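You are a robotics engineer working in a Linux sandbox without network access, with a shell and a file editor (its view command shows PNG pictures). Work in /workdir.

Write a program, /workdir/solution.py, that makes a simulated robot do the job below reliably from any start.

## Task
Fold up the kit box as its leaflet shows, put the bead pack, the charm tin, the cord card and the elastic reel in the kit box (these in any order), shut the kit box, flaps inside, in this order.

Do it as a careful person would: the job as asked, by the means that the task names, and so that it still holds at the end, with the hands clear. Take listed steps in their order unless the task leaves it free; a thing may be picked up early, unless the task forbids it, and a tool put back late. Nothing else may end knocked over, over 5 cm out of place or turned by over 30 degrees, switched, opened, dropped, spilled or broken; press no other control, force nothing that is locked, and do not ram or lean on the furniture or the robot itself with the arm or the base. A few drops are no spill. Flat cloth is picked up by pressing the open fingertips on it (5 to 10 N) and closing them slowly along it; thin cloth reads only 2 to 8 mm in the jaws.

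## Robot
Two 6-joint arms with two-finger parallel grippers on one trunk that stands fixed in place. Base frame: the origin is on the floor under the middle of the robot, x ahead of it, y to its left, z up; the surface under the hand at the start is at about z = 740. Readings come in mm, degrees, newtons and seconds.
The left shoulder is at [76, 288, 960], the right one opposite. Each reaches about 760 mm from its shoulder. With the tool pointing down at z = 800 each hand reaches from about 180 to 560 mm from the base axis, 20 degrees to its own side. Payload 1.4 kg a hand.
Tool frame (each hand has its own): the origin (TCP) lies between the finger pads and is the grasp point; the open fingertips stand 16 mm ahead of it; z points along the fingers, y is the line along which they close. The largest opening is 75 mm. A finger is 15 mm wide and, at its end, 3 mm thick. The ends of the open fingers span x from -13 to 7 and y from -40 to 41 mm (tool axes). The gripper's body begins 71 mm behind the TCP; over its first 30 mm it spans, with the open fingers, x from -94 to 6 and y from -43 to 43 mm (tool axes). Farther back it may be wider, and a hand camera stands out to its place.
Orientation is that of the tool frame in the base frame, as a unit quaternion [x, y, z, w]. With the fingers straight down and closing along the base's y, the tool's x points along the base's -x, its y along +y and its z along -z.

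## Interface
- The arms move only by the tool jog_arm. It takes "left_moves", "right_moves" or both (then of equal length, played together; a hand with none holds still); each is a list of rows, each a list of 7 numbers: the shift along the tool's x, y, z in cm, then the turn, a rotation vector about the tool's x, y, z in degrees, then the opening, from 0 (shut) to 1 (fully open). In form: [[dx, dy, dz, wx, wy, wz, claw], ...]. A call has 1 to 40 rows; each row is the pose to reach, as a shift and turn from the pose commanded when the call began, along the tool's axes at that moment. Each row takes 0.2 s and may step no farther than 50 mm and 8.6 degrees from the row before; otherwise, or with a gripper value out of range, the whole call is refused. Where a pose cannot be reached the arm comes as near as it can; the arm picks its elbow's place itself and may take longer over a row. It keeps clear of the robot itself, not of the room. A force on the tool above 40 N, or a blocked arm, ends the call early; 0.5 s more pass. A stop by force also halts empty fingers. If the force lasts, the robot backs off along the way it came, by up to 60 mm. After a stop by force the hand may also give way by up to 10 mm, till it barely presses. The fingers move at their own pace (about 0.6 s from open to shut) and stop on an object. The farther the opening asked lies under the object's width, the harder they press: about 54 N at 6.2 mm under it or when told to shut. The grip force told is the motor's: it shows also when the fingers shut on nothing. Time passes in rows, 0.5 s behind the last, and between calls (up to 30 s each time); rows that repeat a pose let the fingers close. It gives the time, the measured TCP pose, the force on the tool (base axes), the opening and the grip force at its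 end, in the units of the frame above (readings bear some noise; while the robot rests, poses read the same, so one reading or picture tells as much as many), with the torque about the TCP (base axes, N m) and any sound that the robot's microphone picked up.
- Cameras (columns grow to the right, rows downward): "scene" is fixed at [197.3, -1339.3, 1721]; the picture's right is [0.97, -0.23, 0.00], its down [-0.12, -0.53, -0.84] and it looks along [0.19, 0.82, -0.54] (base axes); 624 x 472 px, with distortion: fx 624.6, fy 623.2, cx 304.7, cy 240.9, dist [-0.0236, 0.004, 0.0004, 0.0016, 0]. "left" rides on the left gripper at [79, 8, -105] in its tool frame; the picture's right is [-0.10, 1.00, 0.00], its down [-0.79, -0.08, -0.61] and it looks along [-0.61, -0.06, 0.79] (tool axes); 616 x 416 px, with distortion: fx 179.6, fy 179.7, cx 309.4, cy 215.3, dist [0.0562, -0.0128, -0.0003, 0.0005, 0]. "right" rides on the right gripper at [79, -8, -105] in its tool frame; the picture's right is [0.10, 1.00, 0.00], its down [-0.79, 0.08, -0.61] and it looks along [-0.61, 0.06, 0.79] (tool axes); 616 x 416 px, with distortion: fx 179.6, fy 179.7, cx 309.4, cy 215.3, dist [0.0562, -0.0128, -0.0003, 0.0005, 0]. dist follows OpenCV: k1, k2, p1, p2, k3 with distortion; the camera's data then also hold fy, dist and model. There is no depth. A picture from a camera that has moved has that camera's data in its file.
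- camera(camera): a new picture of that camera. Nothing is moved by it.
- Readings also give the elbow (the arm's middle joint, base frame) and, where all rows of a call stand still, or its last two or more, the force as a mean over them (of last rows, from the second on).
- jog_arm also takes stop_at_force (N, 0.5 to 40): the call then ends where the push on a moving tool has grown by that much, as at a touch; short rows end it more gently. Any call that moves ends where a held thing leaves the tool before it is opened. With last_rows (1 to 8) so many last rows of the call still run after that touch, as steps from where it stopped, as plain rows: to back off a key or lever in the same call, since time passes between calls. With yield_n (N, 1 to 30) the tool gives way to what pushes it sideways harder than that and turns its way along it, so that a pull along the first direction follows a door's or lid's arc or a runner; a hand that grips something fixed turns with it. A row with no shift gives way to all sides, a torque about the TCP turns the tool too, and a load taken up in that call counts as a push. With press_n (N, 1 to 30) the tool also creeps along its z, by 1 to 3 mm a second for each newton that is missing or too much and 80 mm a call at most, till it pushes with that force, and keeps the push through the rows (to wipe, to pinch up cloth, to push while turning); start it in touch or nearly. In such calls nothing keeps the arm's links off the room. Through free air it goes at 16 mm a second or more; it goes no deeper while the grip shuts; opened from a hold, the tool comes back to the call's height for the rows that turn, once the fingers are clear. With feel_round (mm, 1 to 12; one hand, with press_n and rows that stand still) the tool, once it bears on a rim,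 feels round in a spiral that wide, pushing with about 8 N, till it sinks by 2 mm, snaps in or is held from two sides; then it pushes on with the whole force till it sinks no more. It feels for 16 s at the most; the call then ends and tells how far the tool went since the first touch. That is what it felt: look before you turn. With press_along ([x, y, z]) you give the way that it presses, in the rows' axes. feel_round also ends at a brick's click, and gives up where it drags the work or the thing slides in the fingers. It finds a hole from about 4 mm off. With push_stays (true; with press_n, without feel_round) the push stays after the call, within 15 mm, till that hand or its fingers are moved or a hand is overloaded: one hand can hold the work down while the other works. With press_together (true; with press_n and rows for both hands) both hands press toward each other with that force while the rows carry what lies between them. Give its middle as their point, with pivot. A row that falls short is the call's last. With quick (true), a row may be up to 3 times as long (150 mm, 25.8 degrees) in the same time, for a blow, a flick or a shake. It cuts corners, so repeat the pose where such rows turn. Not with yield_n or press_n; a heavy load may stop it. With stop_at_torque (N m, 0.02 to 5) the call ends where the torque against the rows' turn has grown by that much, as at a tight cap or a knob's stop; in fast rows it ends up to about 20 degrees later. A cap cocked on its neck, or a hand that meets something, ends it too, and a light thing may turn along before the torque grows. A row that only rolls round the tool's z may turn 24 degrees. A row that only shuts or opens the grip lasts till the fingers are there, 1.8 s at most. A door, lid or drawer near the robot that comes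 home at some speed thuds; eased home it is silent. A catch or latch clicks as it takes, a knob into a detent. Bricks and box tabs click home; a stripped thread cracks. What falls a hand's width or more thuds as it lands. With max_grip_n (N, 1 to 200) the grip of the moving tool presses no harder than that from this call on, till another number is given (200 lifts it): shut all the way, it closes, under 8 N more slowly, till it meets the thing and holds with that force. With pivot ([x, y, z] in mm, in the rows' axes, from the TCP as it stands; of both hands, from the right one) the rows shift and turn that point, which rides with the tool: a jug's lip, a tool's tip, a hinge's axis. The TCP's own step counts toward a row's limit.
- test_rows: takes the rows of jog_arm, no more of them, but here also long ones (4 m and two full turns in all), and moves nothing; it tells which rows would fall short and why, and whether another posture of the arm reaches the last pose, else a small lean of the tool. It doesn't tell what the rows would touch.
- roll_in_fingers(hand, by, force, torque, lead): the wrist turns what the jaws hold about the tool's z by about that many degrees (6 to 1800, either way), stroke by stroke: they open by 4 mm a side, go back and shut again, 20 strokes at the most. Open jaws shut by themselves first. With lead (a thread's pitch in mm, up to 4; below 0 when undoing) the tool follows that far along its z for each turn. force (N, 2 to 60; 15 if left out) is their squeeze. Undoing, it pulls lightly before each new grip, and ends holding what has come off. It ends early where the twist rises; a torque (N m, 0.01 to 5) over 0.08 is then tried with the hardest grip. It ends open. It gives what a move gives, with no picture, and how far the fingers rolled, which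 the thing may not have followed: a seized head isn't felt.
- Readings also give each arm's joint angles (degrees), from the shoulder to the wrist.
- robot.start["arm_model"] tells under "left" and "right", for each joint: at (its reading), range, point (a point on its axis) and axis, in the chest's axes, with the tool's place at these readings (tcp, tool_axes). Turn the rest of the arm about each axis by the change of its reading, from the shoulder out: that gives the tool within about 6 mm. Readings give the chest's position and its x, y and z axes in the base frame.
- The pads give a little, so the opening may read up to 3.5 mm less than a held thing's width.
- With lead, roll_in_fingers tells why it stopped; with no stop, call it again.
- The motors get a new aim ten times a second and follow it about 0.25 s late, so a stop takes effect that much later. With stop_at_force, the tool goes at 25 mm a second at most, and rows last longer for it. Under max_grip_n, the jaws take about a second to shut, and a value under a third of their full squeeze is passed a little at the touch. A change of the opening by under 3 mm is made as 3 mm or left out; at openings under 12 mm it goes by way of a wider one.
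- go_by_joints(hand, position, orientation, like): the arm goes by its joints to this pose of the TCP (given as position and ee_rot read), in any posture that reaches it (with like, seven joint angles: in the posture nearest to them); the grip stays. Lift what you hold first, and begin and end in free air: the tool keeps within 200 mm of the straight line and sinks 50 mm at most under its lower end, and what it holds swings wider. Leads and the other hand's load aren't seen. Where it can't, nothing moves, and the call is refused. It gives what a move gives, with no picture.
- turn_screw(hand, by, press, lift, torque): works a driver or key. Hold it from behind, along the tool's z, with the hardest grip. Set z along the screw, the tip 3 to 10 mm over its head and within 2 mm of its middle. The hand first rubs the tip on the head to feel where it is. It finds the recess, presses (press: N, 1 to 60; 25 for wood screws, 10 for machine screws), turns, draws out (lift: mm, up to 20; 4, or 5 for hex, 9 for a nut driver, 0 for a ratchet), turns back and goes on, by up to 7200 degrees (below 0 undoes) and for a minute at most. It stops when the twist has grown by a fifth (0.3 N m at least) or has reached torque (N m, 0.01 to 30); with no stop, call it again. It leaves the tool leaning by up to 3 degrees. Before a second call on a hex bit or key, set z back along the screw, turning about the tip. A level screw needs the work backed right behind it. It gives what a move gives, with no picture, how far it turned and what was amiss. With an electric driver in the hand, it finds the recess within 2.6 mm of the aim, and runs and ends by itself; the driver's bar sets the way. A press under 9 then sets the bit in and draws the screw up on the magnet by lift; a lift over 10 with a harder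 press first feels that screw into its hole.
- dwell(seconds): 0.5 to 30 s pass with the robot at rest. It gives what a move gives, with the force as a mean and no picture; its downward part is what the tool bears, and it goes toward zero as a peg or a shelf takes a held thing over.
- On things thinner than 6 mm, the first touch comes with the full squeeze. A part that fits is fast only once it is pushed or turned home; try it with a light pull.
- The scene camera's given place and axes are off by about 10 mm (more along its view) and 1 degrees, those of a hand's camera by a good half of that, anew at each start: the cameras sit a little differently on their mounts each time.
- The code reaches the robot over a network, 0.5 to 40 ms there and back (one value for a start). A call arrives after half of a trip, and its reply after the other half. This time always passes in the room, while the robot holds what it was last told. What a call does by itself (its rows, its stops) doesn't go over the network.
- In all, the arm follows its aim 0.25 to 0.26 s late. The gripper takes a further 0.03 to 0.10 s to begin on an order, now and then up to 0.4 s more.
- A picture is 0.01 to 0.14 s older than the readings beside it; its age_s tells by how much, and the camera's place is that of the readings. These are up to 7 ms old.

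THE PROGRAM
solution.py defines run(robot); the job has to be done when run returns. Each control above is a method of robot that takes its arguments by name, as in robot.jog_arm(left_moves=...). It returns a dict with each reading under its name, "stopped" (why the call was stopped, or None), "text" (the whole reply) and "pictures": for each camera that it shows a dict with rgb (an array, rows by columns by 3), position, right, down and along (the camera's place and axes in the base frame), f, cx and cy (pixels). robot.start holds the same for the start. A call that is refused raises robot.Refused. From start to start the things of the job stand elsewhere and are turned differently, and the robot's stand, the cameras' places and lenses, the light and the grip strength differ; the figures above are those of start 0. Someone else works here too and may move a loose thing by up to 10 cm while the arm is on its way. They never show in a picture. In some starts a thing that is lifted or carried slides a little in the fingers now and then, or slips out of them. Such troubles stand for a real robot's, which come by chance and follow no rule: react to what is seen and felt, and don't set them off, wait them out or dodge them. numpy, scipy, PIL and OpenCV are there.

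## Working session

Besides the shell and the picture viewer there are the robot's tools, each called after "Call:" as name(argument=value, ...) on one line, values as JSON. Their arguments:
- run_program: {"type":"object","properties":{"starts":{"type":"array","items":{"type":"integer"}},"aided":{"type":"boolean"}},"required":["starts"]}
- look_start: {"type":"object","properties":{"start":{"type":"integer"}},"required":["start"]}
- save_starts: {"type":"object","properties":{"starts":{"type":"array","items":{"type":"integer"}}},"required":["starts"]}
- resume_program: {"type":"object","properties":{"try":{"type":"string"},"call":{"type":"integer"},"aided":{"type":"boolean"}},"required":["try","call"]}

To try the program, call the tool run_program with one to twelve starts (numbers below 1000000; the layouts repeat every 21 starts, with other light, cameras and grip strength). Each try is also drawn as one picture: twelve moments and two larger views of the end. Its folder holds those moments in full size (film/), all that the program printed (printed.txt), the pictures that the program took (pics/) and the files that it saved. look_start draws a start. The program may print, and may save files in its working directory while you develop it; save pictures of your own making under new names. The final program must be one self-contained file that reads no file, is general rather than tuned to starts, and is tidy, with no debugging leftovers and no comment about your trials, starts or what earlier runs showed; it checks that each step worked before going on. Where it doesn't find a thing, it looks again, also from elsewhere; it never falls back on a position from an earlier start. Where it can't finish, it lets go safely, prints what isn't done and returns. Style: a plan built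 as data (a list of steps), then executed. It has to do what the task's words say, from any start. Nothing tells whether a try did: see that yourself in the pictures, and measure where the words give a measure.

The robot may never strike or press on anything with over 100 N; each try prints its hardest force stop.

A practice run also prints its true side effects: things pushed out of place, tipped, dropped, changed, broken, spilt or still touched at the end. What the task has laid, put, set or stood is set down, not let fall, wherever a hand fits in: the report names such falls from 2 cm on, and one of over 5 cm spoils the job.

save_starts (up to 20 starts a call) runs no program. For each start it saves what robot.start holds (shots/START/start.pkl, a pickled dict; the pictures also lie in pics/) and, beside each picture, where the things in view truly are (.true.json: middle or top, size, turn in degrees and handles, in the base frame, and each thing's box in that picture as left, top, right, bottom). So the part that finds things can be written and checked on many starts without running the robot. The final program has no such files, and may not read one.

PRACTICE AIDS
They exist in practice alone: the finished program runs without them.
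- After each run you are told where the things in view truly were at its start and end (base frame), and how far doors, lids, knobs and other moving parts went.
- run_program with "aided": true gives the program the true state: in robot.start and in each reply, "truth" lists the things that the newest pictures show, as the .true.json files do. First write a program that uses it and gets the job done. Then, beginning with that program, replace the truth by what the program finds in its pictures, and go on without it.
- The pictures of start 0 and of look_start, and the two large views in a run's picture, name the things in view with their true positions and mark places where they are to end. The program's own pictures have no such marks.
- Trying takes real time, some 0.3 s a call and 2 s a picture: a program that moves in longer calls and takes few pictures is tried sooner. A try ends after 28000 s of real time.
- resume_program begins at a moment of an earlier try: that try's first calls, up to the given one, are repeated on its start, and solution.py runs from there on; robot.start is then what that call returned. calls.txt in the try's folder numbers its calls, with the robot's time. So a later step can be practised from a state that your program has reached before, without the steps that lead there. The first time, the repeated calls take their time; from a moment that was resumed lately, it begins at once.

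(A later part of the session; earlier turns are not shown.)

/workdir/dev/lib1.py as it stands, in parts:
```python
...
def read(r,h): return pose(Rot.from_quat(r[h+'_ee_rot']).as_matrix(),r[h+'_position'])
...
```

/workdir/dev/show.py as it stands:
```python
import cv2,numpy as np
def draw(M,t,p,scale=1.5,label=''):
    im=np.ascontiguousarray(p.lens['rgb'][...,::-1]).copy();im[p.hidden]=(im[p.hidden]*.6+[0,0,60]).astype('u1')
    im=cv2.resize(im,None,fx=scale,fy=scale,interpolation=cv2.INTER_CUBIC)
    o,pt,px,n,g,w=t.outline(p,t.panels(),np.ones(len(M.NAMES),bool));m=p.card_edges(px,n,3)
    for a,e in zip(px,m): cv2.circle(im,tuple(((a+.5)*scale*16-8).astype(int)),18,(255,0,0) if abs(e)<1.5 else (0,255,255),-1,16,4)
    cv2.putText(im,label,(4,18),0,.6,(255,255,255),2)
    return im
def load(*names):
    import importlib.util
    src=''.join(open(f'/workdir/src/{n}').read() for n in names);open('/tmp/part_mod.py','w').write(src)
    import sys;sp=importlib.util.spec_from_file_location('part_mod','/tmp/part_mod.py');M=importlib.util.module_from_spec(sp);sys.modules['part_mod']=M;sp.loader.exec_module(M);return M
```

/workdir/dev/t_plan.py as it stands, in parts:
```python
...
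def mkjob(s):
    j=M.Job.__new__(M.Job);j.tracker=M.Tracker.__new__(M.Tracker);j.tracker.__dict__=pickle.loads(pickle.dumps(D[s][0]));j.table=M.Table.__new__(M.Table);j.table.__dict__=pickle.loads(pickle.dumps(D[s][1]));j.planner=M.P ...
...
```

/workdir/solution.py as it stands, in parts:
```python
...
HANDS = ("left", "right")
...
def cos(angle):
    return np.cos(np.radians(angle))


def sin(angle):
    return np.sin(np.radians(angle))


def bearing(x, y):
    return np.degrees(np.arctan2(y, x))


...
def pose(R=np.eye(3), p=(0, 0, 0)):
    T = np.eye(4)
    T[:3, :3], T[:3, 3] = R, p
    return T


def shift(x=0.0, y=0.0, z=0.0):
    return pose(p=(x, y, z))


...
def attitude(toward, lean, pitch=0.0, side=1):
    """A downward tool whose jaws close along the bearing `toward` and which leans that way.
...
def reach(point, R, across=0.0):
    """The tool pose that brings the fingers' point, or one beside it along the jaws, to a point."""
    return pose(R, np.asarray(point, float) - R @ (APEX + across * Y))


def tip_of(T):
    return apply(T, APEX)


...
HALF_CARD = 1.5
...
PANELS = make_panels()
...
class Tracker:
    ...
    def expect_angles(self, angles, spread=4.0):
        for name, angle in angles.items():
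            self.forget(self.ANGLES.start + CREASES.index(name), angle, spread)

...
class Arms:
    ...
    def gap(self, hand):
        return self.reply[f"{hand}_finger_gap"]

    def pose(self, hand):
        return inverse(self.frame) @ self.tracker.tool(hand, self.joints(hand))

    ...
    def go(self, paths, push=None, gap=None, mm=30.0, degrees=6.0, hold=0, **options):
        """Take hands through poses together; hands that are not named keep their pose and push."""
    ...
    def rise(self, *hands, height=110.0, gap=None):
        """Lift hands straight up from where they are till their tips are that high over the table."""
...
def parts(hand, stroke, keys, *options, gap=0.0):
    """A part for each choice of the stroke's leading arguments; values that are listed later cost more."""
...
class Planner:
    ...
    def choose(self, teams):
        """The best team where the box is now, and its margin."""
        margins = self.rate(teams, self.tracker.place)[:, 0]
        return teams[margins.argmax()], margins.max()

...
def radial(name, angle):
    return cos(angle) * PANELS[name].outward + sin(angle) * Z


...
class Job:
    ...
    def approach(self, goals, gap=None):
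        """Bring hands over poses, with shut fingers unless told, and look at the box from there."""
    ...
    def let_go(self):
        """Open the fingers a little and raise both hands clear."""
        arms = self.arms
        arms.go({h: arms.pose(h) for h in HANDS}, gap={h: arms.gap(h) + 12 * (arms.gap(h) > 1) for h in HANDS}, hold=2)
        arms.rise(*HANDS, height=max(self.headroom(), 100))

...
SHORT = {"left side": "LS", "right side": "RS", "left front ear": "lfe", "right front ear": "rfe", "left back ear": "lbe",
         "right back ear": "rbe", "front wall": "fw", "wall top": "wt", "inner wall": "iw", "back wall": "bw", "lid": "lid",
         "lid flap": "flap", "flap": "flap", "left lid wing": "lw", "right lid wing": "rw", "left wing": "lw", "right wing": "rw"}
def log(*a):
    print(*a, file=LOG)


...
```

```bash
cd /workdir && cat src/a_geometry.py src/b_card.py src/f_planner.py
```

```text
"""Fold up the kit box, put the four goods into it and shut it.

Lengths are in mm, angles in degrees and forces in N.  The box frame has its
origin on the table under the middle of the box's floor, x toward its right
side, y toward its lid and z up.  The job is the list PLAN at the end.
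"""
import itertools
from dataclasses import dataclass, field
from functools import partial

import cv2
import numpy as np
from scipy import ndimage, sparse
from scipy.spatial import cKDTree
from scipy.spatial.transform import Rotation

HANDS = ("left", "right")
OTHER = {"left": "right", "right": "left"}
SIGN = {"left": -1.0, "right": 1.0}
TABLE = 740.0
X, Y, Z = np.eye(3)


class Failed(Exception):
    """A step did not have its effect."""


# ---------------------------------------------------------------- geometry

def cos(angle):
    return np.cos(np.radians(angle))


def sin(angle):
    return np.sin(np.radians(angle))


def bearing(x, y):
    return np.degrees(np.arctan2(y, x))


def wrap(angle):
    return (angle + 180.0) % 360.0 - 180.0


def norm(v):
    return np.linalg.norm(v, axis=-1)


def unit(v):
    v = np.asarray(v, float)
    return v / np.maximum(norm(v), 1e-9)[..., None]


def turn(axis, angle):
    """The rotation by an angle about a unit axis."""
    x, y, z = axis
    skew = np.array([[0, -z, y], [z, 0, -x], [-y, x, 0]], float)
    return np.eye(3) + sin(angle) * skew + (1 - cos(angle)) * skew @ skew


def rotation_vector(R):
    return np.degrees(Rotation.from_matrix(R).as_rotvec())


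def pose(R=np.eye(3), p=(0, 0, 0)):
    T = np.eye(4)
    T[:3, :3], T[:3, 3] = R, p
    return T


def shift(x=0.0, y=0.0, z=0.0):
    return pose(p=(x, y, z))


def inverse(T):
    return pose(T[:3, :3].T, -T[:3, :3].T @ T[:3, 3])


def apply(T, points):
    return np.asarray(points, float) @ T[:3, :3].T + T[:3, 3]


def about(point, axis, angle):
    """The turn about an axis through a point."""
    R = turn(axis, angle)
    return pose(R, point - R @ point)


def blend(A, B, share):
    step = rotation_vector(A[:3, :3].T @ B[:3, :3])
    return pose(A[:3, :3] @ turn(unit(step), share * norm(step)),
                A[:3, 3] + share * (B[:3, 3] - A[:3, 3]))


def steps_between(A, B, mm, degrees):
    """How many steps of at most that size lead from one pose to another."""
    D = inverse(A) @ B
    return max(1, int(np.ceil(max(norm(D[:3, 3]) / mm, norm(rotation_vector(D[:3, :3])) / degrees))))


def on_table(places):
    """The frames at places (x, y, yaw) on the table."""
    places = np.asarray(places, float)
    T = np.zeros(places.shape[:-1] + (4, 4))
    T[..., 0, 0] = T[..., 1, 1] = cos(places[..., 2])
    T[..., 1, 0] = sin(places[..., 2])
    T[..., 0, 1] = -T[..., 1, 0]
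    T[..., :2, 3] = places[..., :2]
    T[..., 2, 2:] = 1.0, TABLE
    T[..., 3, 3] = 1.0
    return T


def grid(*ranges):
    return np.stack(np.meshgrid(*ranges, indexing="ij"), -1).reshape(-1, len(ranges)).astype(float)


# ---------------------------------------------------------------- the arms

SHOULDER = {"left": np.array([60.0, 300.0, 960.0]), "right": np.array([60.0, -300.0, 960.0])}
SHOULDER_LINK, UPPER_ARM, FOREARM, FOREARM_BEND, WRIST_LINK = 20.0, 264.0, 252.2, 13.76, 74.0
WRIST_TO_TCP = np.array([44.0, 0.0, 166.3])
LIMITS = np.array([[-148, 173], [-88, 118], [2, 175], [-88, 88], [2, 178], [-118, 118]], float)
APEX = np.array([6.5, 0.0, 15.5])       # the point of the shut fingers, in the tool frame
OPENING = 75.0


def arm_chain(hand, q):
    """The tool's pose, and a point on each joint's axis with that axis."""
    s = SIGN[hand]
    swing = turn(Z, s * q[0])
    shoulder = SHOULDER[hand] + SHOULDER_LINK * swing[:, 0]
    elbow = shoulder + UPPER_ARM * (swing @ turn(Y, q[1]))[:, 2]
    knuckle = elbow + FOREARM * (swing @ turn(Y, q[1] + q[2] - FOREARM_BEND))[:, 2]
    pitched = swing @ turn(Y, q[1] + q[2] + q[3])
    wrist = knuckle + WRIST_LINK * pitched[:, 2]
    R = pitched @ turn(X, s * (q[4] - 90)) @ turn(Z, s * q[5])
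    points = np.array([SHOULDER[hand], shoulder, elbow, knuckle, wrist, wrist])
    axes = np.array([s * Z, swing[:, 1], swing[:, 1], swing[:, 1], s * pitched[:, 0], s * R[:, 2]])
    return pose(R, wrist + R @ WRIST_TO_TCP), points, axes


def tool_at(hand, q):
    return arm_chain(hand, q)[0]


def joints_for(hand, T):
    """The joint angles for tool poses; out of reach, the elbow's comes out overstretched."""
    s, R = SIGN[hand], T[..., :3, :3]
    w = T[..., :3, 3] - R @ WRIST_TO_TCP - SHOULDER[hand]
    heading = bearing(w[..., 0], w[..., 1])
    c, n = cos(heading)[..., None], sin(heading)[..., None]
    ahead, aside = c * R[..., 0, :] + n * R[..., 1, :], c * R[..., 1, :] - n * R[..., 0, :]
    yaw = -np.degrees(np.arcsin(np.clip(aside[..., 2], -1, 1)))
    pitch = bearing(R[..., 2, 2], ahead[..., 2]) % 360
    roll = bearing(aside[..., 1], aside[..., 0])
    out = np.hypot(w[..., 0], w[..., 1]) - SHOULDER_LINK - WRIST_LINK * sin(pitch)
    up = w[..., 2] - WRIST_LINK * cos(pitch)
    span = np.hypot(out, up)
    cosine = (span ** 2 - UPPER_ARM ** 2 - FOREARM ** 2) / (2 * UPPER_ARM * FOREARM)
    bend = np.degrees(np.arccos(np.clip(cosine, -1, 1)))
    lift = bearing(up, out) - bearing(UPPER_ARM + FOREARM * cos(bend), FOREARM * sin(bend))
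    elbow = bend + FOREARM_BEND - np.maximum(span - UPPER_ARM - FOREARM, 0)
    return np.stack([s * heading, lift, elbow, pitch - lift - elbow, 90 + s * yaw, s * roll], -1)


def joint_slack(q):
    """How far the joints stay from their limits and the elbow from being straight."""
    slack = np.minimum(q - LIMITS[:, 0], LIMITS[:, 1] - q).min(-1)
    return np.minimum(slack, 0.6 * (q[..., 2] - FOREARM_BEND - 18))


def hand_balls(hand):
    """Spheres (x, y, z, radius) in the tool frame that cover a gripper and its camera."""
    body = [(x, y, -86, 22) for x in (-76, -44, -12) for y in (-25, 25)]
    neck = [(-44, 0, z, 33) for z in (-120, -145)] + [(-44, 0, -166, 40)]
    camera = [(80, -8 * SIGN[hand], -116, 24), (45, 0, -125, 10), (15, 0, -125, 10)]
    fingers = [(-20, 0, -50, 22), (-50, 0, -58, 20), (-8, 0, -18, 14)]
    return np.array(body + neck + camera + fingers, float)


BALLS = {hand: hand_balls(hand) for hand in HANDS}


def hands_apart(left, right):
    """The gap between the two hands at these tool poses."""
    a, b = apply(left, BALLS["left"][:, :3]), apply(right, BALLS["right"][:, :3])
    return (norm(a[:, None] - b) - BALLS["left"][:, 3, None] - BALLS["right"][:, 3]).min()


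def attitude(toward, lean, pitch=0.0, side=1):
    """A downward tool whose jaws close along the bearing `toward` and which leans that way.

    The camera sits to the left of that bearing (side 1) or to its right (-1),
    and the hand also pitches toward the camera.
    """
    upright = np.column_stack([side * Y, side * X, -Z])
    return turn(Z, toward) @ turn(Y, lean) @ upright @ turn(Y, -pitch)


def facing(camera, pitch=0.0):
    """A downward tool with its camera toward a bearing."""
    return attitude(camera - 90, 0.0, pitch)


def reach(point, R, across=0.0):
    """The tool pose that brings the fingers' point, or one beside it along the jaws, to a point."""
    return pose(R, np.asarray(point, float) - R @ (APEX + across * Y))


def tip_of(T):
    return apply(T, APEX)


# ---------------------------------------------------------------- the box's card

HALF_CARD = 1.5


@dataclass
class Panel:
    """A convex piece of the flat blank; it folds up about a crease through `hinge`."""
    parent: str
    hinge: tuple
    outward: tuple
    corners: np.ndarray

    def __post_init__(self):
        self.hinge = np.array([*self.hinge, HALF_CARD], float)
        self.outward = np.array([*self.outward, 0], float)
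        self.axis = np.cross(self.outward, Z)
        self.corners = np.array(self.corners, float)
        self.width = ((self.corners - self.hinge[:2]) @ self.outward[:2]).max()
        edges = np.roll(self.corners, -1, 0) - self.corners
        self.normals = unit(edges[:, ::-1] * (1, -1))
        self.bounds = (self.normals * self.corners).sum(1)

    def covers(self, points):
        return (points[..., :2] @ self.normals.T <= self.bounds).all(-1)


def make_panels():
    def both(half):
        return half + [(-x, y) for x, y in half[::-1]]

    panels = {
        "floor": Panel(None, (0, 0), (0, 1), both([(96.5, -64), (96.5, 64)])),
        "front wall": Panel("floor", (0, -64), (0, -1), both([(96.5, -107), (96.5, -64)])),
        "wall top": Panel("front wall", (0, -107), (0, -1), both([(93.5, -114), (93.5, -107)])),
        "inner wall": Panel("wall top", (0, -114), (0, -1), both([(90.9, -154.8), (93.5, -114)])),
        "back wall": Panel("floor", (0, 64), (0, 1), both([(96, 64), (96, 107)])),
        "lid": Panel("back wall", (0, 107), (0, 1), both([(92, 107), (92, 225)])),
        "flap": Panel("lid", (0, 225), (0, 1), both([(86.9, 225), (74.5, 260)])),
    }
    side = [(96.5, -61), (139.6, -61), (139.6, 61), (96.5, 61)]
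    front_ear = [(99, -116.3), (127.8, -116.3), (137.8, -96.2), (137.8, -61), (99, -61)]
    back_ear = [(99, 61), (137.4, 61), (137.4, 93.7), (127, 113.8), (99, 113.8)]
    wing = [(92, 114), (99.2, 116.6), (113.4, 129.9), (126.1, 152.9), (126.1, 206.2), (92, 218.7)]
    for hand, s in SIGN.items():
        for name, parent, (x, y), outward, corners in (
                ("side", "floor", (96.5, 0), (s, 0), side),
                ("front ear", f"{hand} side", (118, -61), (0, -1), front_ear),
                ("back ear", f"{hand} side", (118, 61), (0, 1), back_ear),
                ("wing", "lid", (92, 180), (s, 0), wing)):
            mirrored = (np.array(corners) * (s, 1))[::int(s)]
            panels[f"{hand} {name}"] = Panel(parent, (s * x, y), outward, mirrored)
    return panels


PANELS = make_panels()
NAMES = list(PANELS)
CREASES = NAMES[1:]


def lineage(name):
    """A panel and those that it hangs on."""
    return [name] + lineage(PANELS[name].parent) if name else []


MOVED_BY = np.array([[crease in lineage(name) for crease in CREASES] for name in NAMES])


def fold(angles):
    """Each panel's place in the box frame, as a motion from where it lies in the flat blank."""
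    places = {"floor": np.eye(4)}
    for name in CREASES:
        panel = PANELS[name]
        places[name] = places[panel.parent] @ about(panel.hinge, panel.axis, angles.get(name, 0.0))
    return places


def rim_samples(spacing=4.0):
    """Points round the panels: their panel, place, outward normal and whether the card is cut there."""
    owners, points, normals = [], [], []
    for index, panel in enumerate(PANELS.values()):
        for a, b, normal in zip(panel.corners, np.roll(panel.corners, -1, 0), panel.normals):
            for along in np.arange(3.0, norm(b - a) - 2.5, spacing):
                point = a + along * unit(b - a)
                if not (point[1] < -150 and 32 < abs(point[0]) < 74):       # the tabs
                    owners.append(index)
                    points.append([*point, HALF_CARD])
                    normals.append([*normal, 0.0])
    owners, points, normals = np.array(owners), np.array(points), np.array(normals)
    creased = np.any([panel.covers(points + 0.5 * normals) for panel in PANELS.values()], axis=0)
    return owners, points + HALF_CARD * normals * creased[:, None], normals, ~creased


def face_samples(spacing=12.0):
    """Points within the panels, with their panel."""
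    points = grid(np.arange(-132, 133, spacing), np.arange(-150, 256, spacing), [HALF_CARD])
    owners = np.full(len(points), -1)
    for index, panel in enumerate(PANELS.values()):
        owners[(points[:, :2] @ panel.normals.T <= panel.bounds - 3).all(1)] = index
    return owners[owners >= 0], points[owners >= 0]


RIM_OWNER, RIM_POINT, RIM_NORMAL, RIM_CUT = rim_samples()
FACE_OWNER, FACE_POINT = face_samples()


def carried(places, owners, points):
    """Points of the flat blank, moved with their panels."""
    return np.einsum("nij,nj->ni", places[owners, :3, :3], points) + places[owners, :3, 3]


def first_card(places, eye, rays):
    """How many times its length each ray from the eye goes till it meets the card."""
    nearest = np.full(len(rays), np.inf)
    for panel, place in zip(PANELS.values(), places):
        start, way = apply(inverse(place), eye), rays @ place[:3, :3]
        face = HALF_CARD + np.sign(start[2] - HALF_CARD) * HALF_CARD
        far = (face - start[2]) / np.where(abs(way[:, 2]) < 1e-9, 1e-9, way[:, 2])
        hit = (far > 0) & (far < nearest) & panel.covers(start + far[:, None] * way)
        nearest[hit] = far[hit]
    return nearest


# ---------------------------------------------------------------- choosing how and where to work

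ENOUGH, AMPLE = 4.0, 11.0       # margins, in degrees of a joint or mm of room
TRUNK = 185.0                   # the robot's body ends behind this x


@dataclass(eq=False)
class Part:
    """One way for a hand to do its part of a step: a function that gives its poses, and the telling ones."""
    hand: str
    stroke: object
    poses: np.ndarray
    cost: float = 0.0
    gap: float = 0.0


def parts(hand, stroke, keys, *options, gap=0.0):
    """A part for each choice of the stroke's leading arguments; values that are listed later cost more."""
    found = []
    for choice in itertools.product(*map(enumerate, options)):
        ranks, values = zip(*choice)
        bound = partial(stroke, *values)
        found.append(Part(hand, bound, np.array([bound(*key) for key in keys]), 0.4 * sum(ranks), gap))
    return found


def card_points(angles, without=()):
    """Points on the card in the box frame, but for some panels."""
    owners, points = np.r_[RIM_OWNER, FACE_OWNER], np.vstack([RIM_POINT, FACE_POINT])
    keep = ~np.isin(owners, [NAMES.index(name) for name in without])
    return carried(np.array(list(fold(angles).values())), owners[keep], points[keep])


def clear_of(points, options, room=3.0):
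    """Those parts in which the hand stays off the table and off those points that stand up from it."""
    def gap_to(part, T):
        local, balls = apply(inverse(T), points[points[:, 2] > 8]), BALLS[part.hand][:-3]
        x, y, back = local[:, 0], abs(local[:, 1]), APEX[2] - local[:, 2]
        fingers = np.max([x - 7, 0.73 * (-x - 0.93 * back), y - part.gap / 2 - 3 - 0.23 * back, -back, back - 87], 0)
        body = norm(local[:, None] - balls[:, :3]) - balls[:, 3]
        return np.r_[fingers, body.ravel(), apply(T, balls[:, :3])[:, 2] - balls[:, 3]].min()

    return [part for part in options if min(gap_to(part, T) for T in part.poses) > room]


def pairs(firsts, seconds, room=12.0):
    """Those pairs of parts in which the two hands stay apart."""
    def apart(a, b):
        left, right = (a, b) if a.hand == "left" else (b, a)
        return min(hands_apart(*poses) for poses in zip(*np.broadcast_arrays(left.poses, right.poses)))

    return [(a, b) for a in firsts for b in seconds if apart(a, b) > room]


class Planner:
    """Rates teams of parts at places of the box, and finds the way to a better place."""
    STEP = np.array([15.0, 15.0, 7.5])

    def __init__(self, tracker, table):
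        self.tracker, self.table = tracker, table

    def margin(self, part, frames, but=None):
        """How far a part stays from the arm's limits and from knocking into things, at each frame."""
        T = frames[:, None] @ part.poses
        margin = joint_slack(self.tracker.joints(part.hand, T)).min(1)
        points = [[*(APEX + side * part.gap / 2 * Y), 5] for side in (-1, 1)]
        T, balls = T[margin > -5], np.vstack([BALLS[part.hand], points])
        centres = balls[:, :3] @ T[..., :3, :3].swapaxes(-1, -2) + T[..., None, :3, 3]
        room = np.minimum(self.table.room(centres, but), centres[..., 0] - TRUNK) - balls[:, 3]
        tips = centres[..., -1, :]
        support = np.where(tips[..., 2] < TABLE + 4, self.table.from_edge(tips) - 10, AMPLE)
        margin[margin > -5] = np.minimum(margin[margin > -5], np.minimum(room.min(-1), support).min(-1))
        return np.minimum(margin, AMPLE) - part.cost

    def rate(self, teams, places):
        """The margin of each team at each place."""
        frames = on_table(np.reshape(places, (-1, 3)))
        margins = {part: self.margin(part, frames) for part in {part for team in teams for part in team}}
        return np.array([np.min([margins[part] for part in team], 0) - 0.05 * sum(part.cost for part in team)
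                         for team in teams], "f4")

    def choose(self, teams):
        """The best team where the box is now, and its margin."""
        margins = self.rate(teams, self.tracker.place)[:, 0]
        return teams[margins.argmax()], margins.max()

    def freedom(self, places):
        """How far the box stays from things, and its floor from tipping over the table's edge."""
        frames = on_table(places)
        outline = carried(np.array(list(fold(self.tracker.angles).values())), RIM_OWNER, RIM_POINT)[RIM_CUT][::5]
        world = np.vstack([outline, grid((-96, 96), (-64, 64), [0])]) @ frames[:, :3, :3].swapaxes(1, 2)
        world += frames[:, None, :3, 3]
        return np.minimum(self.table.room(world).min(1) * 1.5, self.table.from_edge(world[:, -4:]).min(1) + 15)

    def route(self, grips, coming):
        """Places along which to slide the box, by any of these grips, to where the coming steps' teams can work."""
        here = self.tracker.place
        first, last = (np.round((np.array(end) - here) / self.STEP) for end in ((320, -90, -150), (620, 430, 75)))
        ranges = [np.arange(min(a, 0), max(b, 0) + 1) for a, b in zip(first, last)]
        cells = grid(*ranges)
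        places, start = here + cells * self.STEP, np.flatnonzero(~cells.any(1))[0]
        freedom = self.freedom(places)
        nodes = np.flatnonzero(freedom > min(freedom[start], 6) - 3)
        nodes = nodes[(self.rate(grips, places[nodes]).max(0) > 1) | (nodes == start)]
        places, freedom, start = places[nodes], freedom[nodes], np.searchsorted(nodes, start)
        a, b = cKDTree(cells[nodes]).query_pairs(1.8, output_type="ndarray").T
        toll = 1 + np.square(np.maximum(22 - freedom, 0) / 8)
        lengths = norm((places[a] - places[b]) * (1, 1, 3)) * (toll[a] + toll[b]) / 2
        costs, before = sparse.csgraph.dijkstra(sparse.coo_matrix((lengths, (a, b)), (len(nodes),) * 2),
                                                False, start, True)
        goals = np.flatnonzero(np.isfinite(costs) & (freedom > min(10, freedom[np.isfinite(costs)].max() - 1)))
        margin = self.rate(next(coming), places[goals]).max(0)
        keep = margin >= min(ENOUGH + 3, margin.max() - 1)
        goals, margin = goals[keep], margin[keep]
        for teams in coming:
            joint = np.minimum(margin, self.rate(teams, places[goals]).max(0))
            if joint.max() < ENOUGH + 2:
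                break
            goals, margin = goals[joint >= ENOUGH + 2], joint[joint >= ENOUGH + 2]
        path = [goals[np.argmax(50 * margin + 4 * np.minimum(freedom[goals], 30) - costs[goals])]]
        while path[-1] != start:
            path.append(before[path[-1]])
        path = places[path[::-1]]
        path[1:-1] = (path[:-2] + 2 * path[1:-1] + path[2:]) / 4
        return path

    def leg(self, grips, path):
        """The grip that gets farthest along a path, and that much of the path."""
        margins = np.minimum.accumulate(self.rate(grips, path), 1)
        count = max((margins > min(0.5, margins[:, 1].max() - 0.5)).sum(1).max(), 2)
        return grips[margins[:, count - 1].argmax()], path[:count]
```

```bash
cd /workdir && cat dev/b.py dev/wrap.py dev/lg.sh dev/sm.sh dev/ld.py dev/t_plan.py; cat dev/p4.py
```

```text
"b.py [stop=N] [tries=N] [from=RUN:START:CALL] [patch=file]: build solution.py with the dev wrapper"
import sys,glob,pickle
o=dict(a.split('=') for a in sys.argv[1:])
src=''.join(open(f).read() for f in sorted(glob.glob('/workdir/src/*.py')))
if 'patch' in o: src+='\n\n'+open('/workdir/dev/'+o['patch']).read()
st=None
if 'from' in o:
    r,s,c=map(int,o['from'].split(':'));S=pickle.load(open(f'/workdir/runs/{r:03d}_start{s}/state.pkl','rb'));st=S[c]
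src+=open('/workdir/dev/wrap.py').read()+f"STOP={o.get('stop',99)}\nSTATE={st!r}\n"+(f"ATTEMPTS={o['tries']}\n" if 'tries' in o else '')
open('/workdir/solution.py','w').write(src)


# ================================================================ development wrapper
import pickle, sys, time, traceback
np.set_printoptions(precision=0, suppress=True, linewidth=200)
LOG = open("log.txt", "w", buffering=1)
SHORT = {"left side": "LS", "right side": "RS", "left front ear": "lfe", "right front ear": "rfe", "left back ear": "lbe",
         "right back ear": "rbe", "front wall": "fw", "wall top": "wt", "inner wall": "iw", "back wall": "bw", "lid": "lid",
         "lid flap": "flap", "flap": "flap", "left lid wing": "lw", "right lid wing": "rw", "left wing": "lw", "right wing": "rw"}


def log(*a):
    print(*a, file=LOG)


def vec(v):
    return ",".join(f"{x:.0f}" for x in np.asarray(v, float) + 0.0).replace("-0,", "0,")


class Spy:
    def __init__(s, robot):
        s.robot, s.start, s.Refused, s.n, s.job = robot, robot.start, robot.Refused, 0, None
        s.things, s.ang, s.shown, s.ref, s.clock = {}, {}, {}, None, 0
        s.see(robot.start)

    def see(s, r):
        for t in r.get("truth", []):
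            s.things[t["name"]] = t
            if "now" in t and t["name"][8:] in SHORT:
                s.ang[SHORT[t["name"][8:]]] = t["now"]

    def truebox(s):
        t = s.things.get("kit box")
        return t and pose(turn(Z, t["yaw"]), t["centre"])

    def __getattr__(s, name):
        def call(**k):
            r = getattr(s.robot, name)(**k)
            s.n += 1
            s.see(r)
            s.clock = r.get("clock", s.clock)
            if name != "camera":
                s.note(name, k, r)
            return r
        return call

    def note(s, name, k, r):
        a = s.job.arms
        st = [f for f in traceback.extract_stack() if f.name not in ("call", "note", "send", "run", "go", "braced", "attempt", "spied", "<lambda>")]
        who = "/".join(f.name[:9] + (str(f.lineno) if f.name == "perform" else "") for f in st[-2:])
        old, a.reply = a.reply, r
        txt = ""
        for h in HANDS:
            if h + "_moves" in k or norm(a.arm[h].push) > 0:
                e = a.tip(h) - tip_of(a.aim(h))
                txt += f" {h[0].upper()}({vec(a.tip(h))})e({vec(e)})" + (f"F({vec(a.push(h))})" if norm(a.arm[h].push) > 0.1 else "") + (f"g{a.gap(h):.0f}" if a.gap(h) > 1 else "")
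        d = hands_apart(a.pose("left"), a.pose("right"))
        a.reply = old
        if d < 8:
            txt += f" CLOSE{d:.0f}"
        for n, v in s.ang.items():
            if abs(v - s.shown.get(n, 0)) > 1.5:
                txt += f" {n}={v:.0f}"
                s.shown[n] = v
        B = s.truebox()
        if B is not None and s.ref is not None:
            D = inverse(a.frame) @ s.ref @ B
            dy = bearing(*D[:2, 0])
            if norm(D[:3, 3]) > 2.5 or abs(dy) > 1.5 or s.things["kit box"].get("tilt", 0) > 1:
                txt += f" box({vec(D[:3, 3])};{dy:.0f};t{s.things['kit box'].get('tilt', 0):.0f})"
        extra = [l for l in r["text"].split("\n") if l and not l.startswith(("left_", "right_", "chest", "clock", "left joints", "right joints", "stops so far"))]
        log(f"{s.n} {who.replace('spied_att/', '').replace('perform', 'p')}{txt}", *(["!!", " ".join(extra).replace("out of reach, approached as far as the arm can","OOR")[:260]] if extra else []))


def plain(job, spy, index):
    arms = {k: v for k, v in job.arms.__dict__.items() if k not in ("robot", "tracker", "arm", "reply")}
    return pickle.dumps(dict(tracker=job.tracker.__dict__, table=job.table.__dict__, arms=arms, arm={h: a.__dict__ for h, a in job.arms.arm.items()},
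                             reply={k: v for k, v in job.arms.reply.items() if k not in ("pictures", "arm_model")},
                             job={k: v for k, v in job.__dict__.items() if k not in ("tracker", "arms", "table", "planner")},
                             spy={k: v for k, v in spy.__dict__.items() if k not in ("robot", "start", "Refused", "job")}, index=index))


def restored(spy, state):
    S = pickle.loads(state)
    def make(cls, d):
        o = cls.__new__(cls); o.__dict__.update(d); return o
    job = make(Job, S["job"])
    job.tracker, job.table = make(Tracker, S["tracker"]), make(Table, S["table"])
    job.arms = make(Arms, {**S["arms"], "robot": spy, "tracker": job.tracker, "reply": S["reply"], "arm": {h: make(Arm, d) for h, d in S["arm"].items()}})
    job.planner = Planner(job.tracker, job.table)
    spy.__dict__.update(S["spy"])
    return job, S["index"]


def after(cls, name, then):
    inner = getattr(cls, name)
    def spied(self, *a, **k):
        r = inner(self, *a, **k)
        then(self, r, *a, **k)
        return r
    setattr(cls, name, spied)


real_run = run


def run(robot):
    spy, states, t0 = Spy(robot), {}, time.time()

    def snap(job, step):
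        states[spy.n] = plain(job, spy, PLAN.index(step))
        pickle.dump(states, open("state.pkl", "wb"))

    def looked(job, ok, pictures, *a, **k):
        t, B, txt = job.tracker, spy.truebox(), ""
        if ok and B is not None:
            if spy.ref is not None:
                D = inverse(job.arms.frame) @ spy.ref @ B
                txt = f"off({vec(D[:3, 3])};{bearing(*D[:2, 0]):.1f})"
            spy.ref = job.arms.frame @ inverse(B)
        log(f"   look@{spy.n} {'ok' if ok else 'BAD'} n{len(pictures)} fit{vec(t.last_fit)} place({vec(t.place)}) {txt}")

    def measured(job, angles, *scans):
        log("   measured", " ".join(f"{SHORT[n]}={v:.0f}" + (f"({spy.ang[SHORT[n]]:.0f})" if SHORT[n] in spy.ang else "") for n, v in angles.items() if abs(v) > 3 or abs(spy.ang.get(SHORT[n], 0)) > 3))

    def ready(job, team, steps):
        log(f"   team@{spy.n}", [(p.hand[0], [a if isinstance(a, str) else np.round(a).astype(int).tolist() for a in p.stroke.args]) for p in team], f"margin {job.planner.choose([team])[1]:.0f}")
        snap(job, steps[0])

    def spotted(job, place, name, *a, **k):
        t = spy.things.get(name)
        log(f"   spot {name}", None if place is None else vec(place), f"true {vec([*apply(spy.ref, t['centre'])[:2], t['yaw'] + bearing(*spy.ref[:2, 0])])}" if t and spy.ref is not None else "")

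    after(Job, "take_in", looked); after(Job, "measure", measured); after(Job, "make_ready", ready); after(Job, "spot", spotted)
    after(Planner, "leg", lambda p, r, grips, path: log("   slide", vec(r[1][0]), "->", vec(r[1][-1]), "of", vec(path[-1]), [q.stroke.args for q in r[0]]))
    inner_attempt, inner_init, inner_failed = attempt, Job.__init__, Failed.__init__

    def spied_attempt(job, steps):
        if PLAN.index(steps[0]) >= STOP:
            raise KeyboardInterrupt
        log(f"== {PLAN.index(steps[0])} {steps[0].title} @{spy.n} {spy.clock:.0f}s real {time.time() - t0:.0f}s")
        snap(job, steps[0])
        return inner_attempt(job, steps)

    def init(job, robot):
        spy.job = job
        if STATE:
            other, index = restored(spy, STATE)
            job.__dict__.update(other.__dict__)
            job.survey = lambda: None
            global SKIP
            SKIP = index
        else:
            inner_init(job, robot)

    def failed(e, *a):
        inner_failed(e, *a)
        log("   FAILED", *a)

    Job.__init__, Failed.__init__ = init, failed
    globals()["attempt"] = lambda job, steps: PLAN.index(steps[0]) < SKIP or (job.__dict__.pop("survey", 0), spied_attempt(job, steps))
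    globals()["print"] = lambda *a, file=None, _p=__builtins__["print"] if isinstance(__builtins__, dict) else __builtins__.print: _p(*a, file=file) if file else _p(str(a[0])[:110])
    try:
        real_run(spy)
    except KeyboardInterrupt:
        pass
    except Exception:
        log(traceback.format_exc())
        print(traceback.format_exc()[-400:])
    log(f"== end @{spy.n} {spy.clock:.0f}s real {time.time() - t0:.0f}s", spy.ang)


SKIP = 0
#!/bin/bash
# lg.sh RUN START [from-regex] [to-regex]: compact log
f=$(printf "/workdir/runs/%03d_start%s/log.txt" $1 $2)
sed -n "/${3:-.}/,/${4:-zzzz}/p" $f | sed -E 's/ [LR]\([^)]*\)e\([^)]*\)F\([^)]*,-(24|22|12|18)\)//; s/-0([,)])/0\1/g' | cut -c1-190
#!/bin/bash
# sm.sh RUN: summary
for d in $(printf "/workdir/runs/%03d_start*" $1); do echo "#### $(basename $d)"; grep -E "^==|FAILED|!!|slide|BAD|Error|CLOSE-" $d/log.txt | sed -E 's/fold (up|in) the //; s/\{.*//' | cut -c1-130 | awk '/^==/{printf "%s%s", (p?" ":""), "["$2" "$(NF-3)"]"; p=1; next} {printf "%s   %s\n", (p?"\n":""), $0; p=0} END{print ""}'; tail -1 $d/log.txt | tr -d "'" | sed -E 's/\.[0-9]//g; s/: /=/g'; done
import sys,os,pickle;sys.path.insert(0,'/workdir/dev')
from show import *
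M=load(*sorted(os.listdir('/workdir/src')));np.set_printoptions(precision=1,suppress=True,linewidth=200)
from functools import partial
def job_at(run,start,call):
    S=pickle.loads(pickle.load(open(f'/workdir/runs/{run:03d}_start{start}/state.pkl','rb'))[call])
    def make(c,d): o=c.__new__(c);o.__dict__.update(d);return o
    j=make(M.Job,S['job']);j.tracker=make(M.Tracker,S['tracker']);j.table=make(M.Table,S['table']);j.planner=M.Planner(j.tracker,j.table)
    j.arms=make(M.Arms,{**S['arms'],'tracker':j.tracker,'reply':S['reply'],'arm':{h:make(M.Arm,d) for h,d in S['arm'].items()}});j.spy=S['spy'];return j
import sys,pickle,time,glob,os;sys.path.insert(0,'dev')
from show import *
M=load(*sorted(os.listdir('src')));np.set_printoptions(precision=0,suppress=True,linewidth=200)
D=pickle.load(open('dev/tabs.pkl','rb'))
def mkjob(s):
    j=M.Job.__new__(M.Job);j.tracker=M.Tracker.__new__(M.Tracker);j.tracker.__dict__=pickle.loads(pickle.dumps(D[s][0]));j.table=M.Table.__new__(M.Table);j.table.__dict__=pickle.loads(pickle.dumps(D[s][1]));j.planner=M.Planner(j.tracker,j.table);return j
short=lambda st:''.join(w[0] for w in st.title.split()[1:] if w not in('the','up','in','box','and')) or 'shut'
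def sim(s,verbose=False):
    j=mkjob(s);t0=time.time();out=[]
    for i,st in enumerate(M.PLAN):
        for _ in range(6):
            team,m=j.planner.choose(st.teams(j))
            if m>=M.ENOUGH: break
            grips=M.side_grips() if j.tracker.angles['left side']>55 else M.flat_grips()
            path=j.planner.route(grips,(k.teams(j) for k in M.PLAN[i:]))
            if len(path)<2: break
            g,path=j.planner.leg(grips,path);j.tracker.expect_place(path[-1]);out.append('>%d,%d,%d'%tuple(path[-1]))
        out.append(f'{short(st)}{m:.0f}' if m>=M.ENOUGH else f'**{short(st)}{m:.0f}**')
        if verbose: print(st.title,[(p.hand[0],p.stroke.args) for p in team])
        j.tracker.expect_angles(st.result)
        if isinstance(st,M.Pack): del j.table.goods[st.name]
    print(s,' '.join(out),'%.0fs'%(time.time()-t0),flush=True)
if __name__=='__main__':
    if len(sys.argv)<2:
        j=mkjob(19)
        for st in M.PLAN: t0=time.time();T=st.teams(j);print(st.title,len(T),[len({t[k] for t in T}) for k in range(len(T[0]))] if T else '','%.1f'%(time.time()-t0))
        print(len(M.flat_grips()),[M.tip_of(M.tool_at(h,M.PARK)) for h in M.HANDS])
    for s in sys.argv[1:]: sim(int(s.rstrip('v')),'v' in s)
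class Trial(Step):
    title = "trial"
    def __init__(self, hand): self.hand = hand
    def perform(self, job):
        arms, hand = job.arms, self.hand
        name = f"{hand} side"; P = PANELS[name]; w = P.width; out = P.outward; s = SIGN[hand]; o = OUTWARD[hand]
        side = 1 if hand == "left" else -1
        key = "LS" if s < 0 else "RS"
        def at(R, across, angle, radius, dz=0.0):
            return reach(P.hinge + radius * radial(name, angle) - HALF_CARD * radial(name, angle + 90) + dz * Z, R, across)
        V = [(f"backs{l}", attitude(o, l, 12, side), 0, 6, 0) for l in (-5, 5, 13, 22, 35)]
        V += [(f"pad{l}", attitude(o, l, 12, side), side * 37.5, 6, 75) for l in (3, 15)]
        V += [("backs13p2", attitude(o, 13, 2, side), 0, 6, 0), ("backs13p30", attitude(o, 13, 30, side), 0, 6, 0)]
        holder = parts(OTHER[hand], pressing, [()], [(-s * 45, 0)], [o + 180], [32], [10], [-side])[0]
        first = True
        for tag, R, across, N, gap in V:
            if across and (R[:, 1] * across) @ out < 0: across = -across
            m = joint_slack(job.tracker.joints(hand, arms.frame @ at(R, across, 0, w + 13)))
            if m < 2:
                log("RES", hand, tag, "unreachable", round(m)); continue
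            if first:
                job.approach({hand: at(R, across, 0, w + 13), holder.hand: holder.stroke()}); job.hold(holder, 20); first = False
            def point(): return apply(arms.pose(hand), APEX + across * Y)
            arms.go({hand: [at(R, across, 0, w + 13, 30), at(R, across, 0, w + 8, 6)]}, gap={hand: gap})
            arms.go({hand: at(R, across, 0, w + 7)}, push={hand: -2 * Z}, mm=4)
            job.braced(hand, at(R, across, 0, w + 1), -N * out - 2 * Z, mm=3)
            p0 = point(); res = []; a = 0
            for f in np.arange(-0.5, 6, 0.7):
                goal = shift(*(p0 - tip_of(at(R, 0, 0, w)))) @ at(R, across, a + 1, w)
                job.braced(hand, goal, f * radial(name, a + 90) - N * radial(name, a), mm=3, degrees=4)
                d = point() - p0; a = arms.robot.ang[key]
                res.append(f"{a:.0f}({d[2] - 44 * sin(a):.1f})")
                if d @ out < -12 or a > 14.5: break
            log("RES", hand, tag, f"({p0 @ out:.1f},{p0[2]:.1f})", " ".join(res), "SLIP" if d @ out < -12 else "")
            job.braced(hand, at(R, across, 10, w + 14, 10), np.zeros(3))
        if not first:
            job.let_go()
            T = arms.arm[hand].sent; arms.get_in_step(); log("RES sync", arms.arm[hand].sent[:3, 3] - T[:3, 3])
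            def row(hand, T):
                D = inverse(arms.arm[hand].sent) @ T
                return [*map(float, D[:3, 3] / 10), *map(float, rotation_vector(D[:3, :3])), 0]
            for gap in (60, 20, -20, -60, -100):
                L, Rr = reach((420, gap / 2, 830), attitude(90, -10, 12, -1)), reach((420, -gap / 2, 830), attitude(-90, 32, 12, 1))
                r = arms.robot.robot.test_rows(left_moves=[row("left", L)], right_moves=[row("right", Rr)])
                log("RES test", gap, round(hands_apart(L, Rr)), r["text"][:300].replace("\n", "|"))
PLAN = [Trial("left")]
def attempt(job, steps):
    try: steps[0].perform(job)
    except Failed: job.let_go()
```

```bash
cd /workdir
cat > dev/p5.py <<'E'
def span_pose(name, along, pitch, side, angle, inside, more=0.0):
    panel = PANELS[name]
    base = panel.hinge + along * panel.axis
    inner = base - inside * panel.outward + HALF_CARD * Z
    outer = base + (panel.width + more) * radial(name, angle) - HALF_CARD * radial(name, angle + 90)
    span = outer - inner
    return reach((inner + outer) / 2, attitude(bearing(*panel.outward[:2]), -bearing(span @ panel.outward, span[2]), pitch, side))


class Trial(Step):
    title = "trial"
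    def __init__(self, name, G, Fv, Fa): self.name, self.G, self.Fv, self.Fa = name, G, Fv, Fa
    def perform(self, job):
        arms, name = job.arms, self.name
        P = PANELS[name]; w = P.width; out = P.outward; key = SHORT[name]
        inside = 75 - w - 5
        teams = [(p,) for h in HANDS for p in parts(h, partial(span_pose, name), [(0, inside), (45, inside - 8)], (0,), (12, 24, 35), (1, -1), gap=75)]
        (part,), m = job.planner.choose(teams)
        if m < 3:
            log("RES", name, "unreachable", m); return
        hand, stroke = part.hand, part.stroke
        job.approach({hand: stroke(0, inside, 5)}, gap={hand: 75})
        def state():
            T = arms.pose(hand); y = T[:3, 1] * np.sign(T[:3, 1] @ out); g = arms.gap(hand)
            o, i = tip_of(T) + g / 2 * y - P.hinge, tip_of(T) - g / 2 * y - P.hinge
            return f"a{arms.robot.ang[key]:.0f} lean{-bearing(y @ out, y[2]):.1f} g{g:.0f} G{arms.reply[hand + '_grasp_force']:.0f} in({i @ out:.0f},{i[2]:.0f}) out({o @ out:.0f},{o[2]:.0f})"
        arms.go({hand: shift(z=10) @ stroke(0, inside, 5)})
        arms.go({hand: stroke(0, inside, 5)}, push={hand: -self.Fv * Z}, mm=4, hold=1)
        res = [state()]
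        push = {hand: -self.Fv * Z - self.Fa * out}
        arms.go({hand: stroke(0, inside, 0)}, push=push, gap={hand: 64}, hold=3, max_grip_n=self.G)
        res.append(state()); last = 0
        for a in (4, 10, 18, 27, 36, 45):
            g = arms.gap(hand) + 1.5
            inside = np.sqrt(g * g - (w * sin(last) - 3) ** 2) - w * cos(last)
            span = np.hypot(inside + w * cos(a), w * sin(a) - 3)
            arms.go({hand: stroke(a, inside)}, push=push, gap={hand: min(span - 4.5, arms.gap(hand) - 3)}, mm=3, degrees=2.5)
            res.append(state()); last = a
        arms.go({hand: arms.pose(hand)}, gap={hand: 75}, push={hand: -4 * Z}, hold=3, max_grip_n=200)
        arms.rise(hand, height=100)
        log("RES", name, hand, part.stroke.args[1:], f"G{self.G} Fv{self.Fv} Fa{self.Fa} rest {arms.robot.ang[key]:.0f}\nRES   " + "\nRES   ".join(res))
        job.tracker.expect_angles({name: arms.robot.ang[key]})
PLAN = [Trial("left side", 10, 18, 4), Trial("right side", 200, 18, 3), Trial("left wing", 200, 18, 3), Trial("right wing", 10, 18, 4), Trial("flap", 14, 22, 5)]
def attempt(job, steps):
    try: steps[0].perform(job)
    except Failed: job.let_go()
E
python3 dev/b.py patch=p5.py && python3 -c "
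import ast;ast.parse(open('solution.py').read())"; python3 - <<'E'
import pickle
D=pickle.load(open('/workdir/dev/tabs.pkl','rb')) if False else None
E
python3 - <<'E'
import sys;sys.path.insert(0,'/workdir/dev')
import os;os.chdir('/workdir')
sys.argv=['x','x']
exec(open('dev/t_plan.py').read().split("if __name__")[0])
for s in sorted(D): print(s,mkjob(s).tracker.place,end='; ')
E
```

```text
-7 [493. 215. -81.]; -3 [502. 124.  14.]; -1 [ 414.   61. -123.]; 0 [ 429.  126. -104.]; 1 [ 419.   59. -124.]; 2 [ 412.  121. -113.]; 3 [495. 115.  14.]; 4 [498. 137.  44.]; 5 [471. 219. -69.]; 6 [447. 185. -88.]; 7 [498. 216. -81.]; 8 [ 485.   85. -110.]; 9 [479.  -2. -25.]; 10 [441.  15. -75.]; 11 [427. 134.  51.]; 12 [ 462.  161. -116.]; 13 [461.  26.   9.]; 14 [432.  44.   5.]; 15 [427. 129.  17.]; 16 [ 435.  259. -118.]; 17 [486. 171. -11.]; 18 [404.  79. -78.]; 19 [451.  58. -93.]; 
```

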